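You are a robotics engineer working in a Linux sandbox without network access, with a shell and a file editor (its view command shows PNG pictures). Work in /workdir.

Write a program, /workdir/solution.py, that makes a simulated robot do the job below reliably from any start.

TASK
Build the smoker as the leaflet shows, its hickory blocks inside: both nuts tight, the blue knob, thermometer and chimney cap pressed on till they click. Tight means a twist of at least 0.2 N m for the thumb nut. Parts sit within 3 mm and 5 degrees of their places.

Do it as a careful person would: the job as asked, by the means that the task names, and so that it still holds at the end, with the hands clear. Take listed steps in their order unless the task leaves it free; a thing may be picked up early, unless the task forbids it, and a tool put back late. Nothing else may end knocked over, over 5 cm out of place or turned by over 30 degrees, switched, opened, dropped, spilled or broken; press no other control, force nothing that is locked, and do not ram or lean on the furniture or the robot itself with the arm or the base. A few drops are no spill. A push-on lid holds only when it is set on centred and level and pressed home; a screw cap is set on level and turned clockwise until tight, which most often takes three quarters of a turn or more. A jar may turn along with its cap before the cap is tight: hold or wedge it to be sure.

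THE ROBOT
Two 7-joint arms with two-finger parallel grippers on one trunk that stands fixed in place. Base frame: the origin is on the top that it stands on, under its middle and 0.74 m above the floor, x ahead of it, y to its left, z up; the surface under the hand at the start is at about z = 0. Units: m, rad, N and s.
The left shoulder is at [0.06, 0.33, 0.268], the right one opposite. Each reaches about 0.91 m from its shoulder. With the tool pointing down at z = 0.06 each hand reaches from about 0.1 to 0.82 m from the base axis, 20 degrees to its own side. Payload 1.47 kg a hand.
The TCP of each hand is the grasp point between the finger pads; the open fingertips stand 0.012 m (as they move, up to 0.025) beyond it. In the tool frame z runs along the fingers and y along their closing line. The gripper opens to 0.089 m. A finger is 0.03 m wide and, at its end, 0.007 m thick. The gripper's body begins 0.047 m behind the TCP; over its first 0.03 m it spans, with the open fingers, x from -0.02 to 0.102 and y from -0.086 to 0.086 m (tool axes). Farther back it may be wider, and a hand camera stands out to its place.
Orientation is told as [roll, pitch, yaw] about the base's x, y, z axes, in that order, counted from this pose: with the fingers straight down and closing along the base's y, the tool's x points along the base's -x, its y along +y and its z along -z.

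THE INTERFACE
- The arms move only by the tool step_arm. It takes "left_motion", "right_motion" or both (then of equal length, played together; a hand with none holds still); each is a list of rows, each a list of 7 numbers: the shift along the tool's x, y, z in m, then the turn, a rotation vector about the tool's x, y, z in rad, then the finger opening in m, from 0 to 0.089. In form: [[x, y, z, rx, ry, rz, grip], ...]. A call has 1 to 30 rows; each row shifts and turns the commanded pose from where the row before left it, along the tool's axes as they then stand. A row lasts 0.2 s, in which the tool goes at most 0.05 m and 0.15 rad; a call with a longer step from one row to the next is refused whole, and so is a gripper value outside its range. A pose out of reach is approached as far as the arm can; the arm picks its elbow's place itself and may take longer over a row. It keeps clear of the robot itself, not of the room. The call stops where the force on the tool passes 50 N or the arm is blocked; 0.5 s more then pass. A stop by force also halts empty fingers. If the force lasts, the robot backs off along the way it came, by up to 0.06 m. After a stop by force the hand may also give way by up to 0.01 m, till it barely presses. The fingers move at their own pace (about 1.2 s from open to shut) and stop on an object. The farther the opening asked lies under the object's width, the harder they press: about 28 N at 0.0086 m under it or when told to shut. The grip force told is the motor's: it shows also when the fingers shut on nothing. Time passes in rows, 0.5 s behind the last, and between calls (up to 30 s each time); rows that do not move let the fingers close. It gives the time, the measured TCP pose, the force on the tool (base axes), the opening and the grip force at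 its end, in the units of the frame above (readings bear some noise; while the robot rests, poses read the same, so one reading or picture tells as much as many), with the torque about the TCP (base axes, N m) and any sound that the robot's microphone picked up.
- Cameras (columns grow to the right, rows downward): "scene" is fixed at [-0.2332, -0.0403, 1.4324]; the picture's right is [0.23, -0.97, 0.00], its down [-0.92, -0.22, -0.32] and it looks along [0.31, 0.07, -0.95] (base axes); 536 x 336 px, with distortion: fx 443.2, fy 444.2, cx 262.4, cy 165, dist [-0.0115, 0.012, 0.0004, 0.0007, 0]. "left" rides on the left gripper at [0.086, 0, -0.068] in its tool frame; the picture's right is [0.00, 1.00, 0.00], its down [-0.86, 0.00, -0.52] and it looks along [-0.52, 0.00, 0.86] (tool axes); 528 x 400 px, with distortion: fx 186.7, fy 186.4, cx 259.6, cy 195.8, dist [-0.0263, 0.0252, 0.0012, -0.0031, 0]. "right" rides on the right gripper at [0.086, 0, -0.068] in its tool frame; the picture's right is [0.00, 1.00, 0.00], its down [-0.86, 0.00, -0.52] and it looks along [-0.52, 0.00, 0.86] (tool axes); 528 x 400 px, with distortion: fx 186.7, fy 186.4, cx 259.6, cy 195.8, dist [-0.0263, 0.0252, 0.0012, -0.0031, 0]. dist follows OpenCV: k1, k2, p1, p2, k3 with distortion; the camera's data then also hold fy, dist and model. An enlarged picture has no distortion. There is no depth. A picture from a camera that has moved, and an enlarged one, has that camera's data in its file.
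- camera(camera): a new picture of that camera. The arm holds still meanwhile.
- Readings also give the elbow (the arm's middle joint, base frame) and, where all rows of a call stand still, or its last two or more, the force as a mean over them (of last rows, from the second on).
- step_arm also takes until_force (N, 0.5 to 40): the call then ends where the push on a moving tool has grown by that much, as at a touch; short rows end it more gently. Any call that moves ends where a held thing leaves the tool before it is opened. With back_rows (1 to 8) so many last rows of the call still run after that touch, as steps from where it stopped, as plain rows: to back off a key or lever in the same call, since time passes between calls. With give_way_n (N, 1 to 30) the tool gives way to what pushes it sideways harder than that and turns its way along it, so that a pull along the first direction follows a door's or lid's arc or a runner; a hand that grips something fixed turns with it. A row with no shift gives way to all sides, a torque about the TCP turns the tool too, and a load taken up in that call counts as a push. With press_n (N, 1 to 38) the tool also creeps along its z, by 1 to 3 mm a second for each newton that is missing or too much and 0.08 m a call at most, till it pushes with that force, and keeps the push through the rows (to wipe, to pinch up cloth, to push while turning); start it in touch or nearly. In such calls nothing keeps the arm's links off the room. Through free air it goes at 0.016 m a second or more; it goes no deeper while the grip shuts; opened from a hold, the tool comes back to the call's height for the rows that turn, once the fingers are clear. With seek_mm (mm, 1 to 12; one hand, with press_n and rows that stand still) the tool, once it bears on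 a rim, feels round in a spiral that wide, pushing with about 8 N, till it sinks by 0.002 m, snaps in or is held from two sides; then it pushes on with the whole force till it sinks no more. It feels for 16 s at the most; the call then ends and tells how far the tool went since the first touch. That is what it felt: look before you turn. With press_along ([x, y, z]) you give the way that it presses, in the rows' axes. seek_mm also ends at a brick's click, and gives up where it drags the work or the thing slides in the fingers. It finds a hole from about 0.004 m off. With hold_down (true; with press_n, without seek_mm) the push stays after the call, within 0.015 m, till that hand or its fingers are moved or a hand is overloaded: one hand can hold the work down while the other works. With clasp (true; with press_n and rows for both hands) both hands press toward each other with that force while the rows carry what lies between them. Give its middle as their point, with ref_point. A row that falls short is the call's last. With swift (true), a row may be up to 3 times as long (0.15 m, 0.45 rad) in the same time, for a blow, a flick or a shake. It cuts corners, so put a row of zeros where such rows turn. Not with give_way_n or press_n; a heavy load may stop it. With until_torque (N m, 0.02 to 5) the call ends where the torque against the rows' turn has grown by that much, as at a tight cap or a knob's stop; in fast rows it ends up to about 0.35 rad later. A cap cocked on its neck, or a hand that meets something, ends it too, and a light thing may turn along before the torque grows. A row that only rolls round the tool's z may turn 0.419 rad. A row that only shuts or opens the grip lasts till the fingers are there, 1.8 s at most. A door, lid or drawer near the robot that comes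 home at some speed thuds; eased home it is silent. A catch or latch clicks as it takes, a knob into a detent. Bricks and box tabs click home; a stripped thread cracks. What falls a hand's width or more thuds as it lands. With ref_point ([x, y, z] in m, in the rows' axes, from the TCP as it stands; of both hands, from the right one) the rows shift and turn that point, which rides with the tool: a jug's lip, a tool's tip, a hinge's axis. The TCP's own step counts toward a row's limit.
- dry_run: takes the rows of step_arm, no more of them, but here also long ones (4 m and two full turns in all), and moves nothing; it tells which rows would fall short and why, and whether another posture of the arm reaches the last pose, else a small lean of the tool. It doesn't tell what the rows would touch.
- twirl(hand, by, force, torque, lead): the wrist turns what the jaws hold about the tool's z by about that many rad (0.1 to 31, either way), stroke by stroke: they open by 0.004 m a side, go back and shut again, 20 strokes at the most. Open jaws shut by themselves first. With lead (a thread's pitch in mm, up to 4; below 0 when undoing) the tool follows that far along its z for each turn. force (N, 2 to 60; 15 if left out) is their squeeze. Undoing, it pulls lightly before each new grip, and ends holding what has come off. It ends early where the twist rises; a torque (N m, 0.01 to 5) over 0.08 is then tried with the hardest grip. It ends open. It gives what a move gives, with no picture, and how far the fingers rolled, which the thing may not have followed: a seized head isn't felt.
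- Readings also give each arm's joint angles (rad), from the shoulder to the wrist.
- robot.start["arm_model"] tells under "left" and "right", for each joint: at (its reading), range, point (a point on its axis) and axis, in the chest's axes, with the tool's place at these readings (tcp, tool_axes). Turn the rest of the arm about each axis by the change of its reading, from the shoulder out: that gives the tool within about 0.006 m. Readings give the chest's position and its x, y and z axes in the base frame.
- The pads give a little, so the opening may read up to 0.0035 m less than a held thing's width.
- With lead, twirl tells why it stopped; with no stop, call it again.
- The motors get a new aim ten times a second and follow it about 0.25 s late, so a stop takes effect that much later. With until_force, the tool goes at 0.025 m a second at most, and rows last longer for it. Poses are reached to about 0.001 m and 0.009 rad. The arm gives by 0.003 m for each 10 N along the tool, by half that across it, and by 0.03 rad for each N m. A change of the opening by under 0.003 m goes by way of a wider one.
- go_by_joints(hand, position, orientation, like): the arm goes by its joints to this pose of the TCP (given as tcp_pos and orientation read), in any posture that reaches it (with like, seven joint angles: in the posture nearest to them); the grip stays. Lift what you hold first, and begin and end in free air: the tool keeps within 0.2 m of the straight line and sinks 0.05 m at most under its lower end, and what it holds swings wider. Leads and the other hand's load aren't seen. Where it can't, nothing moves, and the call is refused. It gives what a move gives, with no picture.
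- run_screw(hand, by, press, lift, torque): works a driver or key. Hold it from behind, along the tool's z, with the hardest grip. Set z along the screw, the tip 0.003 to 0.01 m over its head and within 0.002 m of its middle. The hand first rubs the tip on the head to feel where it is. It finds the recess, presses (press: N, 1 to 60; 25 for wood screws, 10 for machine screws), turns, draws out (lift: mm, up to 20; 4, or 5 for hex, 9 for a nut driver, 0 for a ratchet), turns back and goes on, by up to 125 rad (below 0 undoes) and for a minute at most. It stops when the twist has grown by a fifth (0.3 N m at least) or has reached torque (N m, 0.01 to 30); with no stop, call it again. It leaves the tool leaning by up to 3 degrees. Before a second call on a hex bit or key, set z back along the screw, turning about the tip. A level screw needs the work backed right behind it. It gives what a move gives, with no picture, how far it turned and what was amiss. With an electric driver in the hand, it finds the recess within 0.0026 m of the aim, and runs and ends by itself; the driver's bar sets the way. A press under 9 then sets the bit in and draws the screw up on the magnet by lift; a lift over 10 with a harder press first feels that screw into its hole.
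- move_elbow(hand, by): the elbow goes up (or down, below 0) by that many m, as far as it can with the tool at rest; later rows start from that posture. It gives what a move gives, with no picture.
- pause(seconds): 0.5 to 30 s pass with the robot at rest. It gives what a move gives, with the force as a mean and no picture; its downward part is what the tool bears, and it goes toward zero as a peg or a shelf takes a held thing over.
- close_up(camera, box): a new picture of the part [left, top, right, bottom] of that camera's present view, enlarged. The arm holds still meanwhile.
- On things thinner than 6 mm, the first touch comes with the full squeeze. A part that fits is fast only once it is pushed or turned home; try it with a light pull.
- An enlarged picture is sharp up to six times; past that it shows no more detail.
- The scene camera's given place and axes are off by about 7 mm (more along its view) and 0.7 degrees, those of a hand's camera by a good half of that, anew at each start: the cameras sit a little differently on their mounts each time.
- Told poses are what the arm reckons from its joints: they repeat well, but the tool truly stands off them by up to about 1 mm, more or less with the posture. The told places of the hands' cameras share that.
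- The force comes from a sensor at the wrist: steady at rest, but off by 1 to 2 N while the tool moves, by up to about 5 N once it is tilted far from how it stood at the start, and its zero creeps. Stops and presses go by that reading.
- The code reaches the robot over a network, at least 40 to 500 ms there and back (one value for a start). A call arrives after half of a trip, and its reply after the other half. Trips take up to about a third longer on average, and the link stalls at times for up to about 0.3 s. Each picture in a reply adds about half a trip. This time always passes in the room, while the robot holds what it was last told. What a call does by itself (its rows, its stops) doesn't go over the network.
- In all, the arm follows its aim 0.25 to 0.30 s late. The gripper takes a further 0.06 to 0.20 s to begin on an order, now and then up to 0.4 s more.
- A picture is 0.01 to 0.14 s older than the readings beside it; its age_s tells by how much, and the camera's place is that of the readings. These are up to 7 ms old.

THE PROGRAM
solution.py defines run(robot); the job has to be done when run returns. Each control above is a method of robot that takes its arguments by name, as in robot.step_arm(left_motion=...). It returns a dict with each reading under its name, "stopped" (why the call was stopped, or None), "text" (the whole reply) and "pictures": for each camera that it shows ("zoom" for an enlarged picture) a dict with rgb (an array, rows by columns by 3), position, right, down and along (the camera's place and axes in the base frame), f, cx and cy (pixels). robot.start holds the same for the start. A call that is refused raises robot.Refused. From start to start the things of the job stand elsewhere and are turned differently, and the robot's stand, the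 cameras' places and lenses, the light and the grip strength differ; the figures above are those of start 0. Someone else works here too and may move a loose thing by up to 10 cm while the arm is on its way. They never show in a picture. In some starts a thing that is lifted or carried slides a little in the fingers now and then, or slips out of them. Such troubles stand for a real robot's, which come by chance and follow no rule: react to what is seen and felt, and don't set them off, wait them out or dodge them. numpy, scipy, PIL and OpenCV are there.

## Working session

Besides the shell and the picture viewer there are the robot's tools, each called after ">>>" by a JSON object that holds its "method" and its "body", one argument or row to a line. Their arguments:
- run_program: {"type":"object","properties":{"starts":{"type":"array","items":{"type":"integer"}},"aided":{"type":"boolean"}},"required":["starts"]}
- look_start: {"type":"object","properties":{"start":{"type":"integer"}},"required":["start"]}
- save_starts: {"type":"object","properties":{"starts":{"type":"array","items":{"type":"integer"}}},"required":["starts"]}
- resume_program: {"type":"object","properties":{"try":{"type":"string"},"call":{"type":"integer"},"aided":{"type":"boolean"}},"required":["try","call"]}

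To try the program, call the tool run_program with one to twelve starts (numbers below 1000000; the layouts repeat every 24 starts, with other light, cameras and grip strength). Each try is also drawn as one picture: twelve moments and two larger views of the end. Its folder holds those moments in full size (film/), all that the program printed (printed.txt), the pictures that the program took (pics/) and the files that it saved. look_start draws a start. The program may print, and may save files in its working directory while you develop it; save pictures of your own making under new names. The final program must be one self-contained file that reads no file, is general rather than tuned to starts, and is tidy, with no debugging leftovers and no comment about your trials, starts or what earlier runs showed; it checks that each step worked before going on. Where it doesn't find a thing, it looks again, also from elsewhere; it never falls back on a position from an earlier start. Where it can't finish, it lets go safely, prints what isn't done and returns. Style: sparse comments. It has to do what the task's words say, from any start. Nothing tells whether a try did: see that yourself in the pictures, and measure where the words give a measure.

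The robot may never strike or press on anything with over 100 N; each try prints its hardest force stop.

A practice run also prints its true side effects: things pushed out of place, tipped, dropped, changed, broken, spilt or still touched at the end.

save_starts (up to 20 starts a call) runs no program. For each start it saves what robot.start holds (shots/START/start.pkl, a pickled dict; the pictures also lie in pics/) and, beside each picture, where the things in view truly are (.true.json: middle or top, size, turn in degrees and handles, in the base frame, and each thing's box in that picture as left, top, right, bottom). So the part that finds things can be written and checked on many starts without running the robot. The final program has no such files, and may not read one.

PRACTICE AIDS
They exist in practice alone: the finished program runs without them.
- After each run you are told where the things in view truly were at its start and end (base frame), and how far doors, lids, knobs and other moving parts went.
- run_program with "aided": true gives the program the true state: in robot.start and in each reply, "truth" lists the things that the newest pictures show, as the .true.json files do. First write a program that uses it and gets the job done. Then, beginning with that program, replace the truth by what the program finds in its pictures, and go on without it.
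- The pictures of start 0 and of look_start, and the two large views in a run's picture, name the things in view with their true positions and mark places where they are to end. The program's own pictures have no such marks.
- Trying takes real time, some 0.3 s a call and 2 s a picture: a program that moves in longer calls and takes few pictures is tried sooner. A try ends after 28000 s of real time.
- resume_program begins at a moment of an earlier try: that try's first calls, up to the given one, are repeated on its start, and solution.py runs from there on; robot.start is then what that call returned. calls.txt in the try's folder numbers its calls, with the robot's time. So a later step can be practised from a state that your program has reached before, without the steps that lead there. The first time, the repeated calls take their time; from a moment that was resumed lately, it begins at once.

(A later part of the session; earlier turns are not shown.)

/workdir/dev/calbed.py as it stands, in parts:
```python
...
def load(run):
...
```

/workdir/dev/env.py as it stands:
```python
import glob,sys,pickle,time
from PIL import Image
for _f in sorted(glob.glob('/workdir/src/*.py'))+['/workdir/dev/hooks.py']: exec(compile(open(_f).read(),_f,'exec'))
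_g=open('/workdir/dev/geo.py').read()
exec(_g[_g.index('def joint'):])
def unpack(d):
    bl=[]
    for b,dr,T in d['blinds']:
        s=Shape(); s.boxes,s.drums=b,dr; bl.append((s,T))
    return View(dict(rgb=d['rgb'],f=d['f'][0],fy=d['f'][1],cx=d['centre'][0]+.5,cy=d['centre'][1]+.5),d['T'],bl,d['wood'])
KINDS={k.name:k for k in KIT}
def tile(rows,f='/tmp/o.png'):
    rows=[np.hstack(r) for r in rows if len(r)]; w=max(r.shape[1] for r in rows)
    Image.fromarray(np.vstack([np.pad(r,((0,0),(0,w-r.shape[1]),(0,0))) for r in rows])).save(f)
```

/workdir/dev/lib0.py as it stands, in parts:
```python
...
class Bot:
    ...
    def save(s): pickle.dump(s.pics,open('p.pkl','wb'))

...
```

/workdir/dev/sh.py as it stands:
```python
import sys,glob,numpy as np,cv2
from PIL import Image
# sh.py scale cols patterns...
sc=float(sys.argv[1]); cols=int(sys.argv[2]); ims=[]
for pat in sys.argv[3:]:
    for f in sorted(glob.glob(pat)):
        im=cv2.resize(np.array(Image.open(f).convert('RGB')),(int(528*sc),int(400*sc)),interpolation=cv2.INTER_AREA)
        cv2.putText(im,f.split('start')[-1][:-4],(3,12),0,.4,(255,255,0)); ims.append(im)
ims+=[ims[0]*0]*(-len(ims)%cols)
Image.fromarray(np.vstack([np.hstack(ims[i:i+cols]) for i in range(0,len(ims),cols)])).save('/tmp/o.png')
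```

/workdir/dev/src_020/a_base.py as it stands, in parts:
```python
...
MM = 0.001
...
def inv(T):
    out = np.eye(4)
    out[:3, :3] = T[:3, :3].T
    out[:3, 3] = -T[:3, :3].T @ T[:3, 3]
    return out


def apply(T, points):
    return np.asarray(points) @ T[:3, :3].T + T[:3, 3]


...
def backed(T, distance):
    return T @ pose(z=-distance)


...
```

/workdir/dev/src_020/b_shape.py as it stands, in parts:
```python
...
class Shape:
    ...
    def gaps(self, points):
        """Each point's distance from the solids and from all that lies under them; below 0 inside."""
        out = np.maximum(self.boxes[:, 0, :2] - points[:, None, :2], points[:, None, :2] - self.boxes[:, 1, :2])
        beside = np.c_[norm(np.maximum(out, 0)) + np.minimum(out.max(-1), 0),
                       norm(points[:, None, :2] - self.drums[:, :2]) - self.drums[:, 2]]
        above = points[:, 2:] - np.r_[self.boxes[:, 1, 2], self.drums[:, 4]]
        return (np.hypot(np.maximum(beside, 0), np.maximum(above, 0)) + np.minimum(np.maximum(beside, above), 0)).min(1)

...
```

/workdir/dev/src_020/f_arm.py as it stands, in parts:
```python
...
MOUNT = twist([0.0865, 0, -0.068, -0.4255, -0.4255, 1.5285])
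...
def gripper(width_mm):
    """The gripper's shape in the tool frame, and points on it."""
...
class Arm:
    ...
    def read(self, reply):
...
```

View /tmp/o.png

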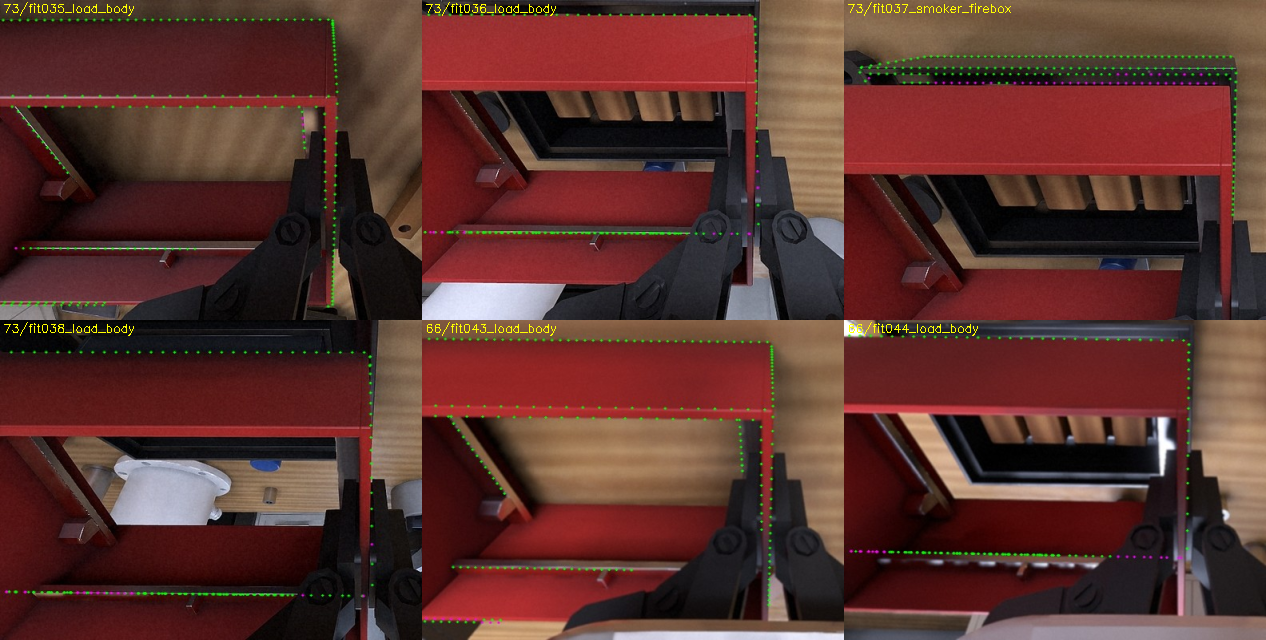

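```bash
cd /workdir; python3 dev/sh.py 0.8 3 runs/021_start69/fit03[5689]*.jpg runs/021_start69/fit04[13]*.jpg; dev/lg 021_start69 6 7 200 | tail -22 | head -12; dev/lg 021_start65 3 4 150 | head -24
```

```text
 PLAN body [0.436, 0.036] right lean 0 w 0.003 direct 0.058 0.121
 TROUBLE a pose is out of reach [] [ 460.9 -329.3 320. ]
 search body 1.54 drip pan 1.29 | rest | missing []
 PLAN body [0.436, 0.036] right lean 0 w 0.003 direct 0.058 0.121
 TROUBLE a pose is out of reach [] [ 460.2 -330.2 389.3]
 search body 1.41 drip pan 1.19 | rest | missing []
 PLAN body [0.436, 0.036] right lean 0 w 0.003 direct 0.058 0.121
 TROUBLE a pose is out of reach [] [ 460. -330.3 460. ]
 search body 1.45 drip pan 1.24 | rest | missing []
 PLAN body [0.436, 0.036] right lean 0 w 0.003 direct 0.058 0.121
 TROUBLE a pose is out of reach [] [ 460.9 -329.7 530. ]
 search body 1.54 drip pan 1.31 | rest | missing []
 STEP 3
 PLAN block [0.309, -0.186] left lean 0 w 0.044 direct 0.07 2.703
 fit018_measure_block [ 1.3 0.1 -0. 0. -0. -8. ] sup 0.699 col 0.014
 gripped 44.1 [0.2 0. 0.4]
 fit019_load_block [ 0.7 -0.3 0. 0. 0. -2.2] sup 0.724 [-0.31 0.32] y -0.372
 fit020_load_block [ 0.2 0.2 0. 0. 0. -2.9] sup 0.78 [-0.49 0.56] y -0.177
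 fit021_smoker_wood_pan [ 2.6 1.9 0. -0. -0. 3.4] sup 0.65 0.695 [ 243. -21.5 -1525.9]
 touch 5 [-0.4 0.5 10. 5. 0. -3.9] [0.1 0.1 0.7] [': F']
 fit022_load_block [-0.3 -0.1 0. 0. 0. -6.5] sup 0.77 [-0.27 0.38] y -0.248
 height 9.974 0.111
 seek [ 5.9 5.2 -0.2 3. -1. 0.6] [0.2 0.4 1.2] ['the left tool went since the first touch: [-0.0055, 0.0071, -0.0102]', ': it sank and bears again, or
 touch 5 [-0.3 -0.09 -0.2 0. 0. 0. ] [0.3 0.3 0.7] [': F']
 fit023_measure_block [-0.9 1.8 0. -0. -0. 12.3] sup 0.411 col 2.375
 NOT SEATED
 gripped 44.1 [0.6 0.1 0.4]
 fit024_load_block [ 0.9 0. 0. -0. 0. 83.1] sup 0.445 [ 1.54 -1.15] y -0.809
 fit025_load_block [-1.2 0.1 -0. -0. 0. 32.6] sup 0.419 [-1.29 1.47] y -0.84
 fit026_smoker_wood_pan [-3.9 -1.5 0. 0. -0. 9.5] sup 0.731 0.718 [ 241.3 -17.7 -1516.4]
 touch 5 [-0.9 -0.1 29.2 0.4 0.8 2.2] [-0.2 -0.4 1.1] [': F']
 slide? 0.333 0.445 0.764 0.327
 SLID [ -5.6 -0. 12. 74.6 634.1 -67.2]
 fit027_load_block [ -5.6 -0. 12. 74.6 634.1 -67.2] sup 0.759 [-0.13 -0.03] y -1.362
 height 41.405 15.874
 fit028_load_block [ 0.6 -0. -0. -0. 0. 9.3] sup 0.709 [ 0.23 -0.05] y -1.356
```

View /tmp/o.png

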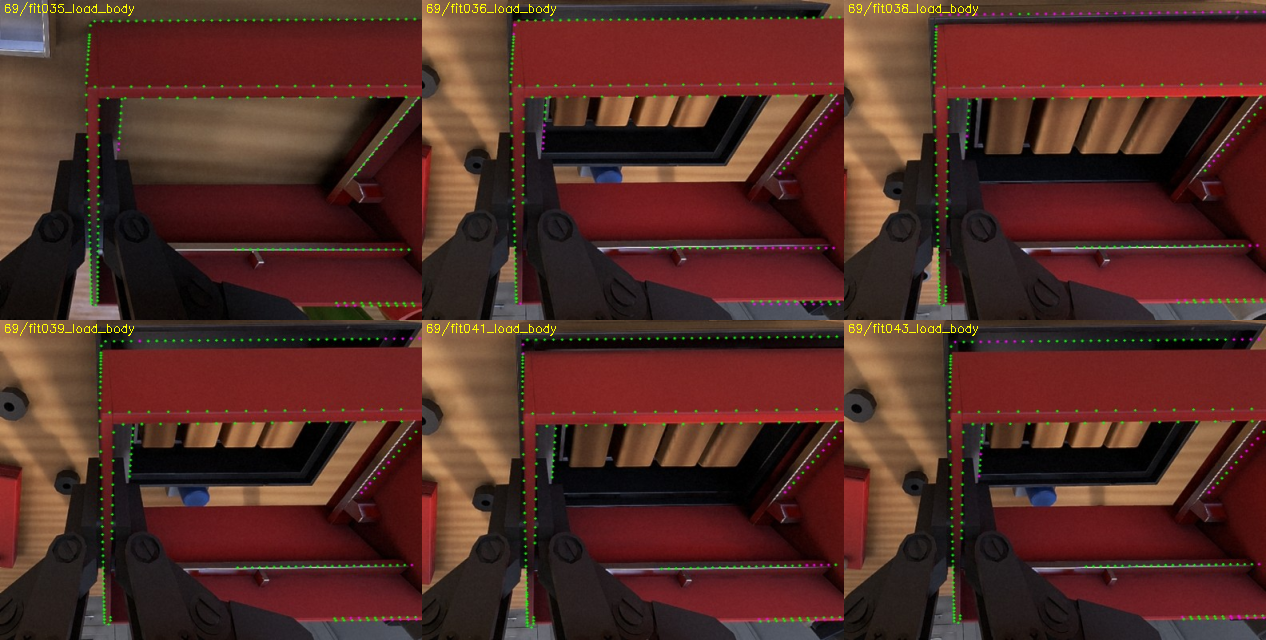

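```bash
cd /workdir; python3 dev/sh.py 0.8 3 runs/021_start65/fit02[0-46]*.jpg; grep -h calibration runs/021*/log.txt | cut -d']' -f2- | sed 's/  */ /g' | head -4; dev/lg 021_start65 0 3 130
```

```text
 calibration right firebox [-0.6 2.9 2.6 3. 5.5 -3.8] [ 240.1 -19.1 -0. -0. -0. -1524.5] [0.59 0.59 0.63 0.59]
 calibration left firebox [ 3. -1. 3.7 2.6 1.8 -8.3] [ 240. -18.4 -0. -0. -0. -1523.7] [0.63 0.62 0.54 0.68]
 calibration right body [ -3.7 -4.5 -9.5 -14.3 13.2 15.3] [ 415.9 120.7 -0. -0. 0. 1491.5] [0.39 0.46 0.3 0.37]
 calibration left lid [ -0.8 0.5 -4.4 -6.3 -1.4 -10.8] [ 271.6 672.6 -0. 0. 0. -1585.1] [0.55 0.71 0.58 0.61]
 STEP 0
 PLAN knob [0.212, -0.211] left lean 0 w 0.026 direct 1.685 2.324
 fit001_measure_knob [ 0.32 -0.07 0. -0. -0. -0. ] sup 0.75 col 0.015
 gripped 25.5 [-0.1 0.1 0.3]
 fit002_load_knob [ 1.19 -0.07 -0. 0. -0. -0. ] sup 0.78 [ 0.53 -0.51] y -0.068
 fit003_load_knob [-0.11 -0.05 -0. 0. -0. 0. ] sup 0.738 [ 0.24 -0.36] y -0.116
 fit004_smoker_firebox [-0.3 1.1 0. -0. 0. 2.2] sup 0.662 0.662 [ 240.8 -19.2 -1523. ]
 touch 5 [ 0.2 0.29 0.2 -0. 1. 1.82] [0. 0.2 0.4] ['heard: snap', ': F']
 fit005_measure_knob [-0.29 -0.11 0. 0. 0. 0. ] sup 0.753 col 0.548
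 STEP 1
 PLAN wood pan [0.38, -0.115] right lean 0 w 0.003 direct 0.059 1.588
 fit006_smoker_firebox [ 0.5 -1.2 0. 0. -0. -2.7] sup 0.552 0.574 [ 239.7 -19.7 -1525.7]
 fit007_measure_wood_pan [-0.65 1.17 0. 0. 0. 0.03] sup 0.725 col 0.009
 gripped 2.7 [ 0.2 0. -0.6]
 fit008_load_wood_pan [-0.7 0.52 -0. 0. 0. 1.65] sup 0.586 [-0.19 -0.23] y 0.683
 fit009_load_wood_pan [0. 0.2 0. 0. 0. 5.8] sup 0.577 [-0.26 -0.15] y 0.681
 fit010_smoker_firebox [ 0.85 -0.61 0. -0. 0. -2. ] sup 0.526 0.477 [ 239.1 -20.6 -1527.7]
 touch 5 [-0.2 -0. -0.1 1. 1. 3.5] [ 0.3 -0.5 -0.1] [': F']
 fit011_load_wood_pan [-0.3 -0.1 -0. 0. -0. -5.4] sup 0.537 [-0.11 -0.32] y 1.023
 height -0.067 0.044
 fit012_measure_wood_pan [ 0.9 -0.5 0. 0. 0. -2.1] sup 0.723 col inf
 STEP 2
 PLAN block [0.305, 0.14] left lean 0 w 0.044 direct 0.088 2.706
 fit013_measure_block [ 0.2 -0.5 -0. -0. -0. 6.8] sup 0.686 col 0.002
 gripped 44.1 [0.2 0.1 0.1]
 fit014_load_block [ 0.29 0.36 0. -0. -0. 0.38] sup 0.733 [ 0.48 -0.45] y -0.057
 fit015_load_block [ 0.48 0.01 0. 0. 0. -1.23] sup 0.742 [-0.34 0.38] y -0.043
 fit016_smoker_wood_pan [-1.5 2. 0. -0. -0. -1.6] sup 0.704 0.704 [ 241. -19. -1529.3]
 touch 5 [ 0.2 -0.2 -0. -0. 2. 2.3] [0.4 0.1 0.5] [': F']
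 fit017_measure_block [-0.5 0.2 0. -0. -0. 4.6] sup 0.774 col 4.956
 STEP 3
```

View /tmp/o.png

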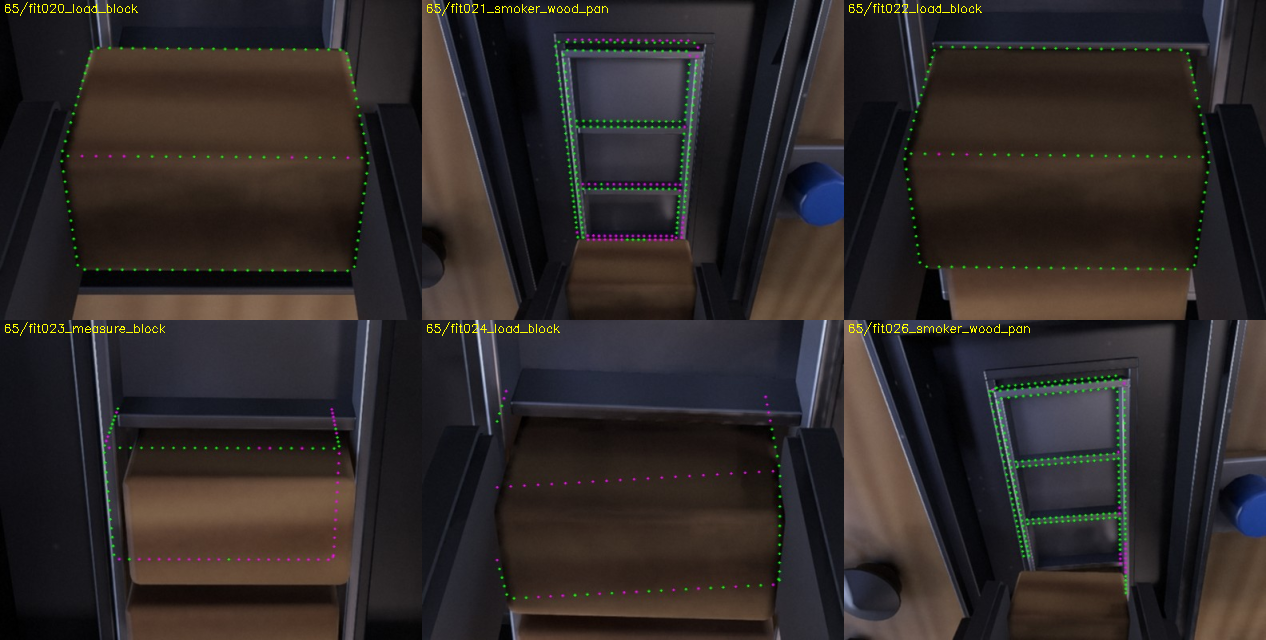

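```bash
cd /workdir; cat dev/smokerbed.py | head -40; ls runs/021_start75 | grep -v '^fit\|^state' | tr '\n' ' '; echo; dev/lg 021_start75 11 12 250 | head -12;  dev/lg 021_start75 16 17 250 | head -9; echo == 76; dev/lg 021_start76 5 6 200 | head -5; dev/lg 021_start76 14 15 160 | tail -4;  echo == 70; dev/lg 021_start70 2 3 200 | head -7; echo == 71; grep REFUSED runs/021_start71/log.txt | cut -c1-500
```

```text
exec(open('/workdir/dev/env.py').read())
TR={55:dict(firebox=(310,125),body=(310,125),lid=(309,125)),56:dict(firebox=(310,325),body=(309,326),lid=(310,325)),57:dict(firebox=(313.6,241),body=(313,242),lid=(313,241)),58:dict(firebox=(293,68.5),body=(293,69),lid=(293,68)),59:dict(firebox=(320.5,145.6),body=(319,147),lid=(319,147)),60:dict(firebox=(320.5,40.4),body=(320,41),lid=(320,40)),61:dict(firebox=(291.5,27),body=(292,27),lid=(292,27)),62:dict(firebox=(309.6,25),body=(309,24),lid=(309,23))}
class A: pass
for st,tr in TR.items():
    d=f'/workdir/runs/019_start{st}/'; out=[]; step=None
    for l in open(d+'log.txt',errors='ignore'):
        if 'STEP' in l: step=int(l.split()[-1])
        m=re.search(r'fit\d+_smoker_(firebox|body)',l)
        if not m or step<6: continue
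        D=pickle.load(open(d+m.group(0)+'.pkl','rb')); s=pickle.load(open(d+'state%02d.pkl'%step,'rb'))
        job=Job.__new__(Job); t=job.table=Table([]); t.smoker=[Thing(KINDS[n],T) for n,T in s['smoker']]
        base=[p for p in t.smoker if p.kind.name==m.group(1)][0]; t.move_smoker(D['T0']@inv(base.T))
        arm=A(); arm.view_of=lambda *a:unpack(D['views'][0]); B=[]
        log_fit=lambda tag,th,T,v,b,*a:B.append(b)
        job.measure_smoker(arm,base); x=np.array(tr[m.group(1)])
        out.append('%d: %.1f,%.1f>%.1f,%.1f(%.2f)'%(step,*(D['T'][:2,3]/MM-x),*(base.T[:2,3]/MM-x),B[0]))
    print(st,' '.join(out))
calls.txt film film.png first.pkl log.txt pics printed.txt solution.py survey.pkl views070.jpg views070.pkl views099.jpg views099.pkl 
 STEP 11
 PLAN spacer [0.114, 0.224] left lean -30 w 0.018 direct 0.504 2.364
 fit069_measure_spacer [-0.15 -0.73 0. -0. -0. 0. ] sup 0.79 col 0.005
 NOTE ['stops so far: 1, the hardest at 57 N', ': the force on the tool passed its limit at 57 N (the readings are from after the stop); the commanded pose is now the measured one']
 TROUBLE the left arm was stopped: : the force on the tool passed its limit at 57 N (the readings are from after the stop); the commanded pose is now the measured one ['stops so far: 1, the hardest at 57 N', 'stopped in row 1 (left hand): the force o
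 search nut 1.37 pipe 1.43 cap 1.44 spacer 1.32 | rest | missing []
 PLAN spacer [0.114, 0.224] left lean -30 w 0.018 direct 3.501 2.364
 fit071_measure_spacer [ 0.86 0.1 0. -0. -0. -0. ] sup 0.845 col 0.287
 gripped 17.6 [ 0.4 -0.6 0.5]
 fit072_load_spacer [ 3. -0.9 0. 0. -0. -0. ] sup 0.718 [-3.4 1. ] y -0.346
 slide? 0.698 0.718 0.792 0.7
 fit073_load_spacer [-2.4 -0. 0. 0. -0. -0. ] sup 0.698 [-2.3 0.8] y -0.277
 STEP 16
 PLAN thermometer [0.189, -0.203] left lean 0 w 0.038 direct 2.027 1.091
 fit097_measure_thermometer [ 0.03 -1.01 0. -0. -0. -0. ] sup 0.818 col 0.032
 gripped 38.0 [ 0.8 -0.2 0.2]
 fit098_load_thermometer [ 0.14 -0.85 -0. -0. 0. -0. ] sup 0.772 [ 0.64 -0.68] y -0.294
 TROUBLE the left arm was stopped: it fell short ['stops so far: 1, the hardest at 57 N'] [ 190.1 -201.7 197.6]
 touch 5 [-0.6 0.59 0.1 2. -0.01 0. ] [ 0.7 -0.4 0.3] ['stops so far: 1, the hardest at 57 N', ': F']
 search thermometer 1.49 | rest | missing []
 PLAN thermometer [0.189, -0.205] right lean 10 w 0.038 direct 1.847 1.158
== 76
 STEP 5
 PLAN block [0.603, -0.06] right lean 10 w 0.044 direct 2.298 2.975
 fit029_measure_block [-0.4 -0. -0. 0. -0. -2. ] sup 0.598 col 0.068
 TROUBLE the right arm was stopped: : the force on the tool changed by as much as was asked; the commanded pose now lies on the row's line, as far along as the tool got ['stopped in row 1 (right hand)
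 search body 1.23 block 1.22 drip pan 1.36 | rest | missing []
 twirl [310.1 162.2 183.3] [ 0.5 -0.8 -0.2] ['fingers rolled: 8.482', 'strokes: 5', 'stopped: the twist at the wrist rose to the torque asked for']
 fit093_measure_nut [ 3.3 -1.5 -0. 0. 0. -0. ] sup 0.82 col 5.125
 NOT SEATED
 STEP 15
== 70
 STEP 2
 PLAN block [0.298, -0.141] left lean 0 w 0.044 direct 0.073 2.738
 fit013_measure_block [ 0.1 -1. -0. 0. -0. 16. ] sup 0.681 col 0.203
 gripped 0.0 [0.1 0.1 0.3]
 TROUBLE the fingers missed the block [] [ 298.5 -139.9 40.3]
 search block 1.28 block 1.26 block 1.14 nut 1.60 nut 1.57 thermometer 1.53 body 1.49 | rest | missing []
 PLAN block [0.329, 0.18] left lean 0 w 0.044 direct 0.047 2.738
== 71
[70 159 422] REFUSED left it found no way there; nothing moved from [   66.4   126.3   118.1   366.7   209.1 -2079.9] to [187.2 175.1 117.7  -0.3 349.    1.6] [[-0.02, -0.27, 0.02, 2.06, 0.01, 1.35, -0.0], [1.61, -0.51, 0.08, 2.83, -0.12, 1.15, 2.77]] [0.66, -0.58, 0.0, 2.88, 0.23, 1.14, -2.61]
[71 159 423] REFUSED left it found no way there; nothing moved from [   66.4   126.3   118.1   366.7   209.1 -2079.9] to [ 129.6  145.7  157.7  318.6 -187.  2071.8] [[-0.02, -0.27, 0.02, 2.06, 0.01, 1.35, -0.0], [1.61, -0.51, 0.08, 2.83, -0.12, 1.15, 2.77]] [1.17, -0.64, 0.0, 2.78, 0.04, 1.31, 0.11]
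```

```bash
cd /workdir; grep -n "TROUBLE" runs/021_start75/log.txt | head -1 | sed 's/.*\]\ \[/[/' ; grep "TROUBLE" runs/021_start76/log.txt | sed 's/.*\]\ \[/[/'; grep -h calibration runs/021_start7[56]/log.txt | cut -d']' -f2- | sed 's/  */ /g'; ls runs/021_start75/pics | wc -l; grep -h 'fit069\|NOTE' runs/021_start75/log.txt | cut -c1-30; grep -h 'fit029\|TROUBLE' runs/021_start76/log.txt | cut -c1-30; ls runs/021_start75/pics | sed -n '1,12p' | tr '\n' ' '; head -3 runs/021_start75/calls.txt
```

```text
[133.6 178.8  84.5]
[611.7 -62.   80.7]
 calibration right firebox [ 0.7 2.1 -1.1 -10.2 -2.1 12.2] [ 249.3 -27.5 -0. 0. -0. -1587.2] [0.5 0.57 0.51 0.56]
 calibration left firebox [-1. 4.3 -6.5 -7.7 3. 5.7] [ 248.8 -26.4 -0. 0. -0. -1585.5] [0.62 0.57 0.55 0.63]
 calibration right body [-1.8 -3.6 1.4 -0.5 3.9 2. ] [ 427.6 -168.2 0. 0. -0. 1718.2] [0.53 0.58 0.57 0.62]
 calibration left firebox [ 2.1 -1.9 -2.1 6.7 2.1 -0.3] [ 310.5 124.1 -0. 0. -0. -1567.7] [0.65 0.66 0.68 0.66]
294
[282 504 957]   fit069_measure
[283 506 961] NOTE ['stops so 
[156 259 549]   fit029_measure
[158 261 552] TROUBLE the righ
000_left.json 000_left.png 000_right.json 000_right.png 000_scene.json 000_scene.png 002_zoom.json 002_zoom.png 005_zoom.json 005_zoom.png 007_zoom.json 007_zoom.png 1 4.5 s go_by_joints
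2 4.7 s close_up
3 6.5 s go_by_joints
```

```bash
cd /workdir; ls runs/021_start75/pics | grep png | awk -F_ '$1>276 && $1<296' | tr '\n' ' '; echo; ls runs/021_start76/pics | grep png | awk -F_ '$1>152 && $1<170' | tr '\n' ' '; echo; sed -n '279,286p' runs/021_start75/calls.txt; python3 - <<'E'
from PIL import Image
import numpy as np
a=Image.open('/workdir/runs/021_start75/views070.jpg'); import glob
b=Image.open(sorted(glob.glob('/workdir/runs/021_start76/views*.jpg'))[0])
w=1400
a=a.resize((w,int(a.height*w/a.width))); b=b.resize((w,int(b.height*w/b.width)))
Image.fromarray(np.vstack([np.array(a),np.array(b)])).save('/tmp/o.png')
E
```

```text
277_zoom.png 278_zoom.png 281_zoom.png 284_zoom.png 286_zoom.png 289_zoom.png 292_zoom.png 295_zoom.png 
156_zoom.png 162_zoom.png 166_zoom.png 
279 502.6 s step_arm
280 504.5 s step_arm
281 504.8 s close_up
282 506.4 s step_arm
283 507.5 s step_arm
284 508.9 s step_arm
285 511.1 s go_by_joints
286 511.3 s close_up
```

View /tmp/o.png

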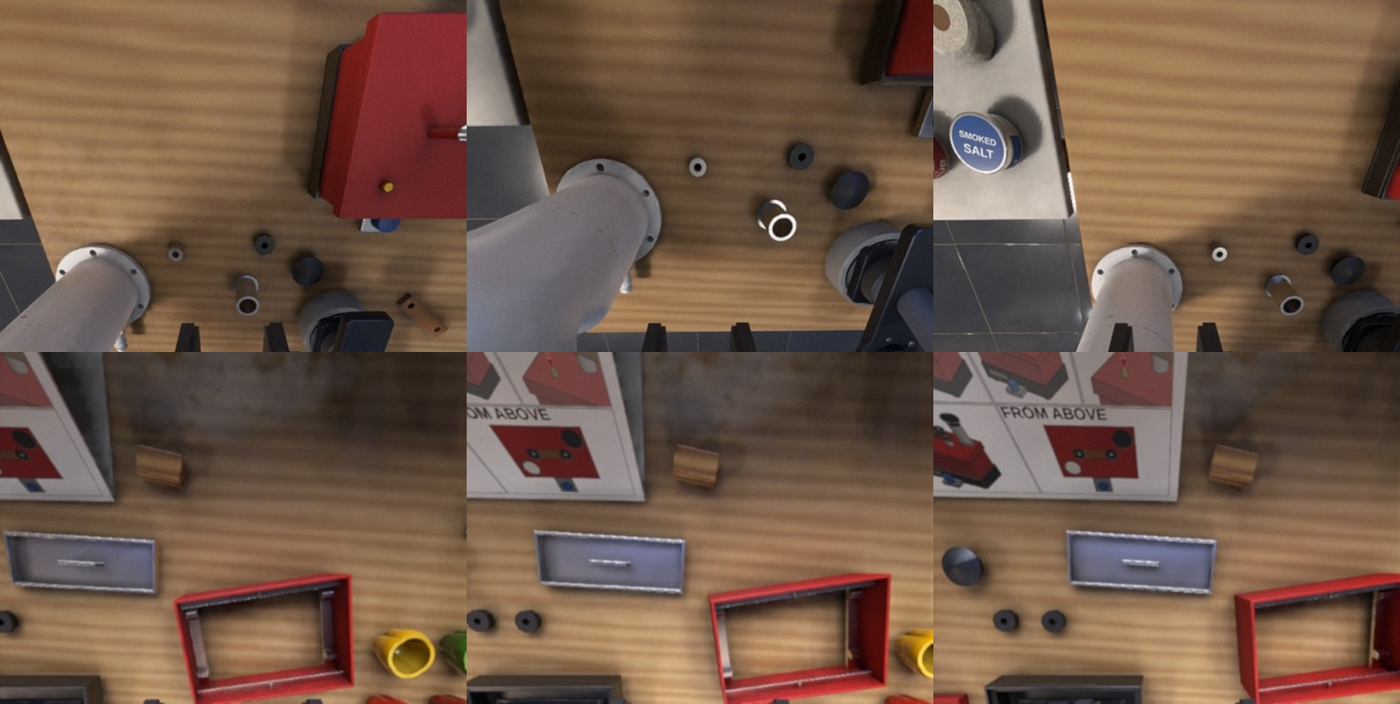

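```bash
cd /workdir; cat > /tmp/a.py <<'E'
exec(open('/workdir/dev/env.py').read())
for d,f,st,side in (('021_start75','fit069_measure_spacer',11,'left'),('021_start76','fit029_measure_block',5,'right')):
    d='/workdir/runs/'+d+'/'
    D=pickle.load(open(d+f+'.pkl','rb')); s=pickle.load(open(d+'state%02d.pkl'%st,'rb'))
    a=[x for x in D['arms'] if x[0]==side][0]; T=a[1]
    print(T[:3,3]/MM,'x',T[:3,0],'z',T[:3,2],'cam',apply(T,MOUNT[:3,3])/MM)
    for b in (0.03,0,-0.025,-0.07):
        P=apply(backed(T,b),gripper(round(a[2]/MM))[1])
        print(b,[(n,round(KINDS[n].shape.gaps(apply(inv(X),P)).min()/MM)) for n,X in s['smoker']+s['loose'] if KINDS[n].shape.gaps(apply(inv(X),P)).min()<0.03])
E
python3 /tmp/a.py; python3 dev/sh.py 0.8 3 runs/021_start75/fit069*.jpg runs/021_start76/fit029*.jpg runs/021_start76/fit031*.jpg; dev/lg 021_start76 5 6 120 | tail -9
```

```text
[133.6  177.52  98.22] x [ 0.34 -0.83 -0.45] z [-0.17  0.41 -0.89] cam [174.58  77.86 120.49]
0.03 [('body', 22), ('lid', 10)]
0 [('body', 2), ('grate', 14), ('lid', -3)]
-0.025 [('body', 1), ('grate', 13), ('lid', -4)]
-0.07 [('firebox', 23), ('body', 18), ('grate', 23), ('lid', 13), ('pipe', 10), ('spacer', 5)]
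[618.03 -63.56 111.53] x [-0.97  0.19  0.17] z [-0.17  0.03 -0.99] cam [545.8  -48.89 193.23]
0.03 []
0 []
-0.025 []
-0.07 [('block', 5)]
 PLAN block [0.603, -0.06] left lean 0 w 0.044 direct 3.321 2.847
 fit031_measure_block [ 1.9 -0.6 -0. 0. -0. -17.5] sup 0.744 col 0.028
 gripped 44.0 [ 0.5 -0.4 -0.1]
 fit032_load_block [ 0.2 0.2 -0. 0. -0. 3.6] sup 0.769 [ 0.16 -0.18] y 0.133
 fit033_load_block [-0. -0.02 -0. 0. -0. -1.42] sup 0.801 [ 0.23 -0.26] y 0.111
 fit034_smoker_wood_pan [ 0.02 0.09 -0. -0. -0. 0.41] sup 0.636 0.853 [ 311. 124.1 -1569.3]
 touch 5 [-0.05 -0.34 -0.1 -2. -0. 1.72] [ 0.6 -0.5 0.5] [': F']
 fit035_measure_block [-1.2 -0.9 -0. 0. 0. 2.7] sup 0.862 col 2.944
 STEP 6
```

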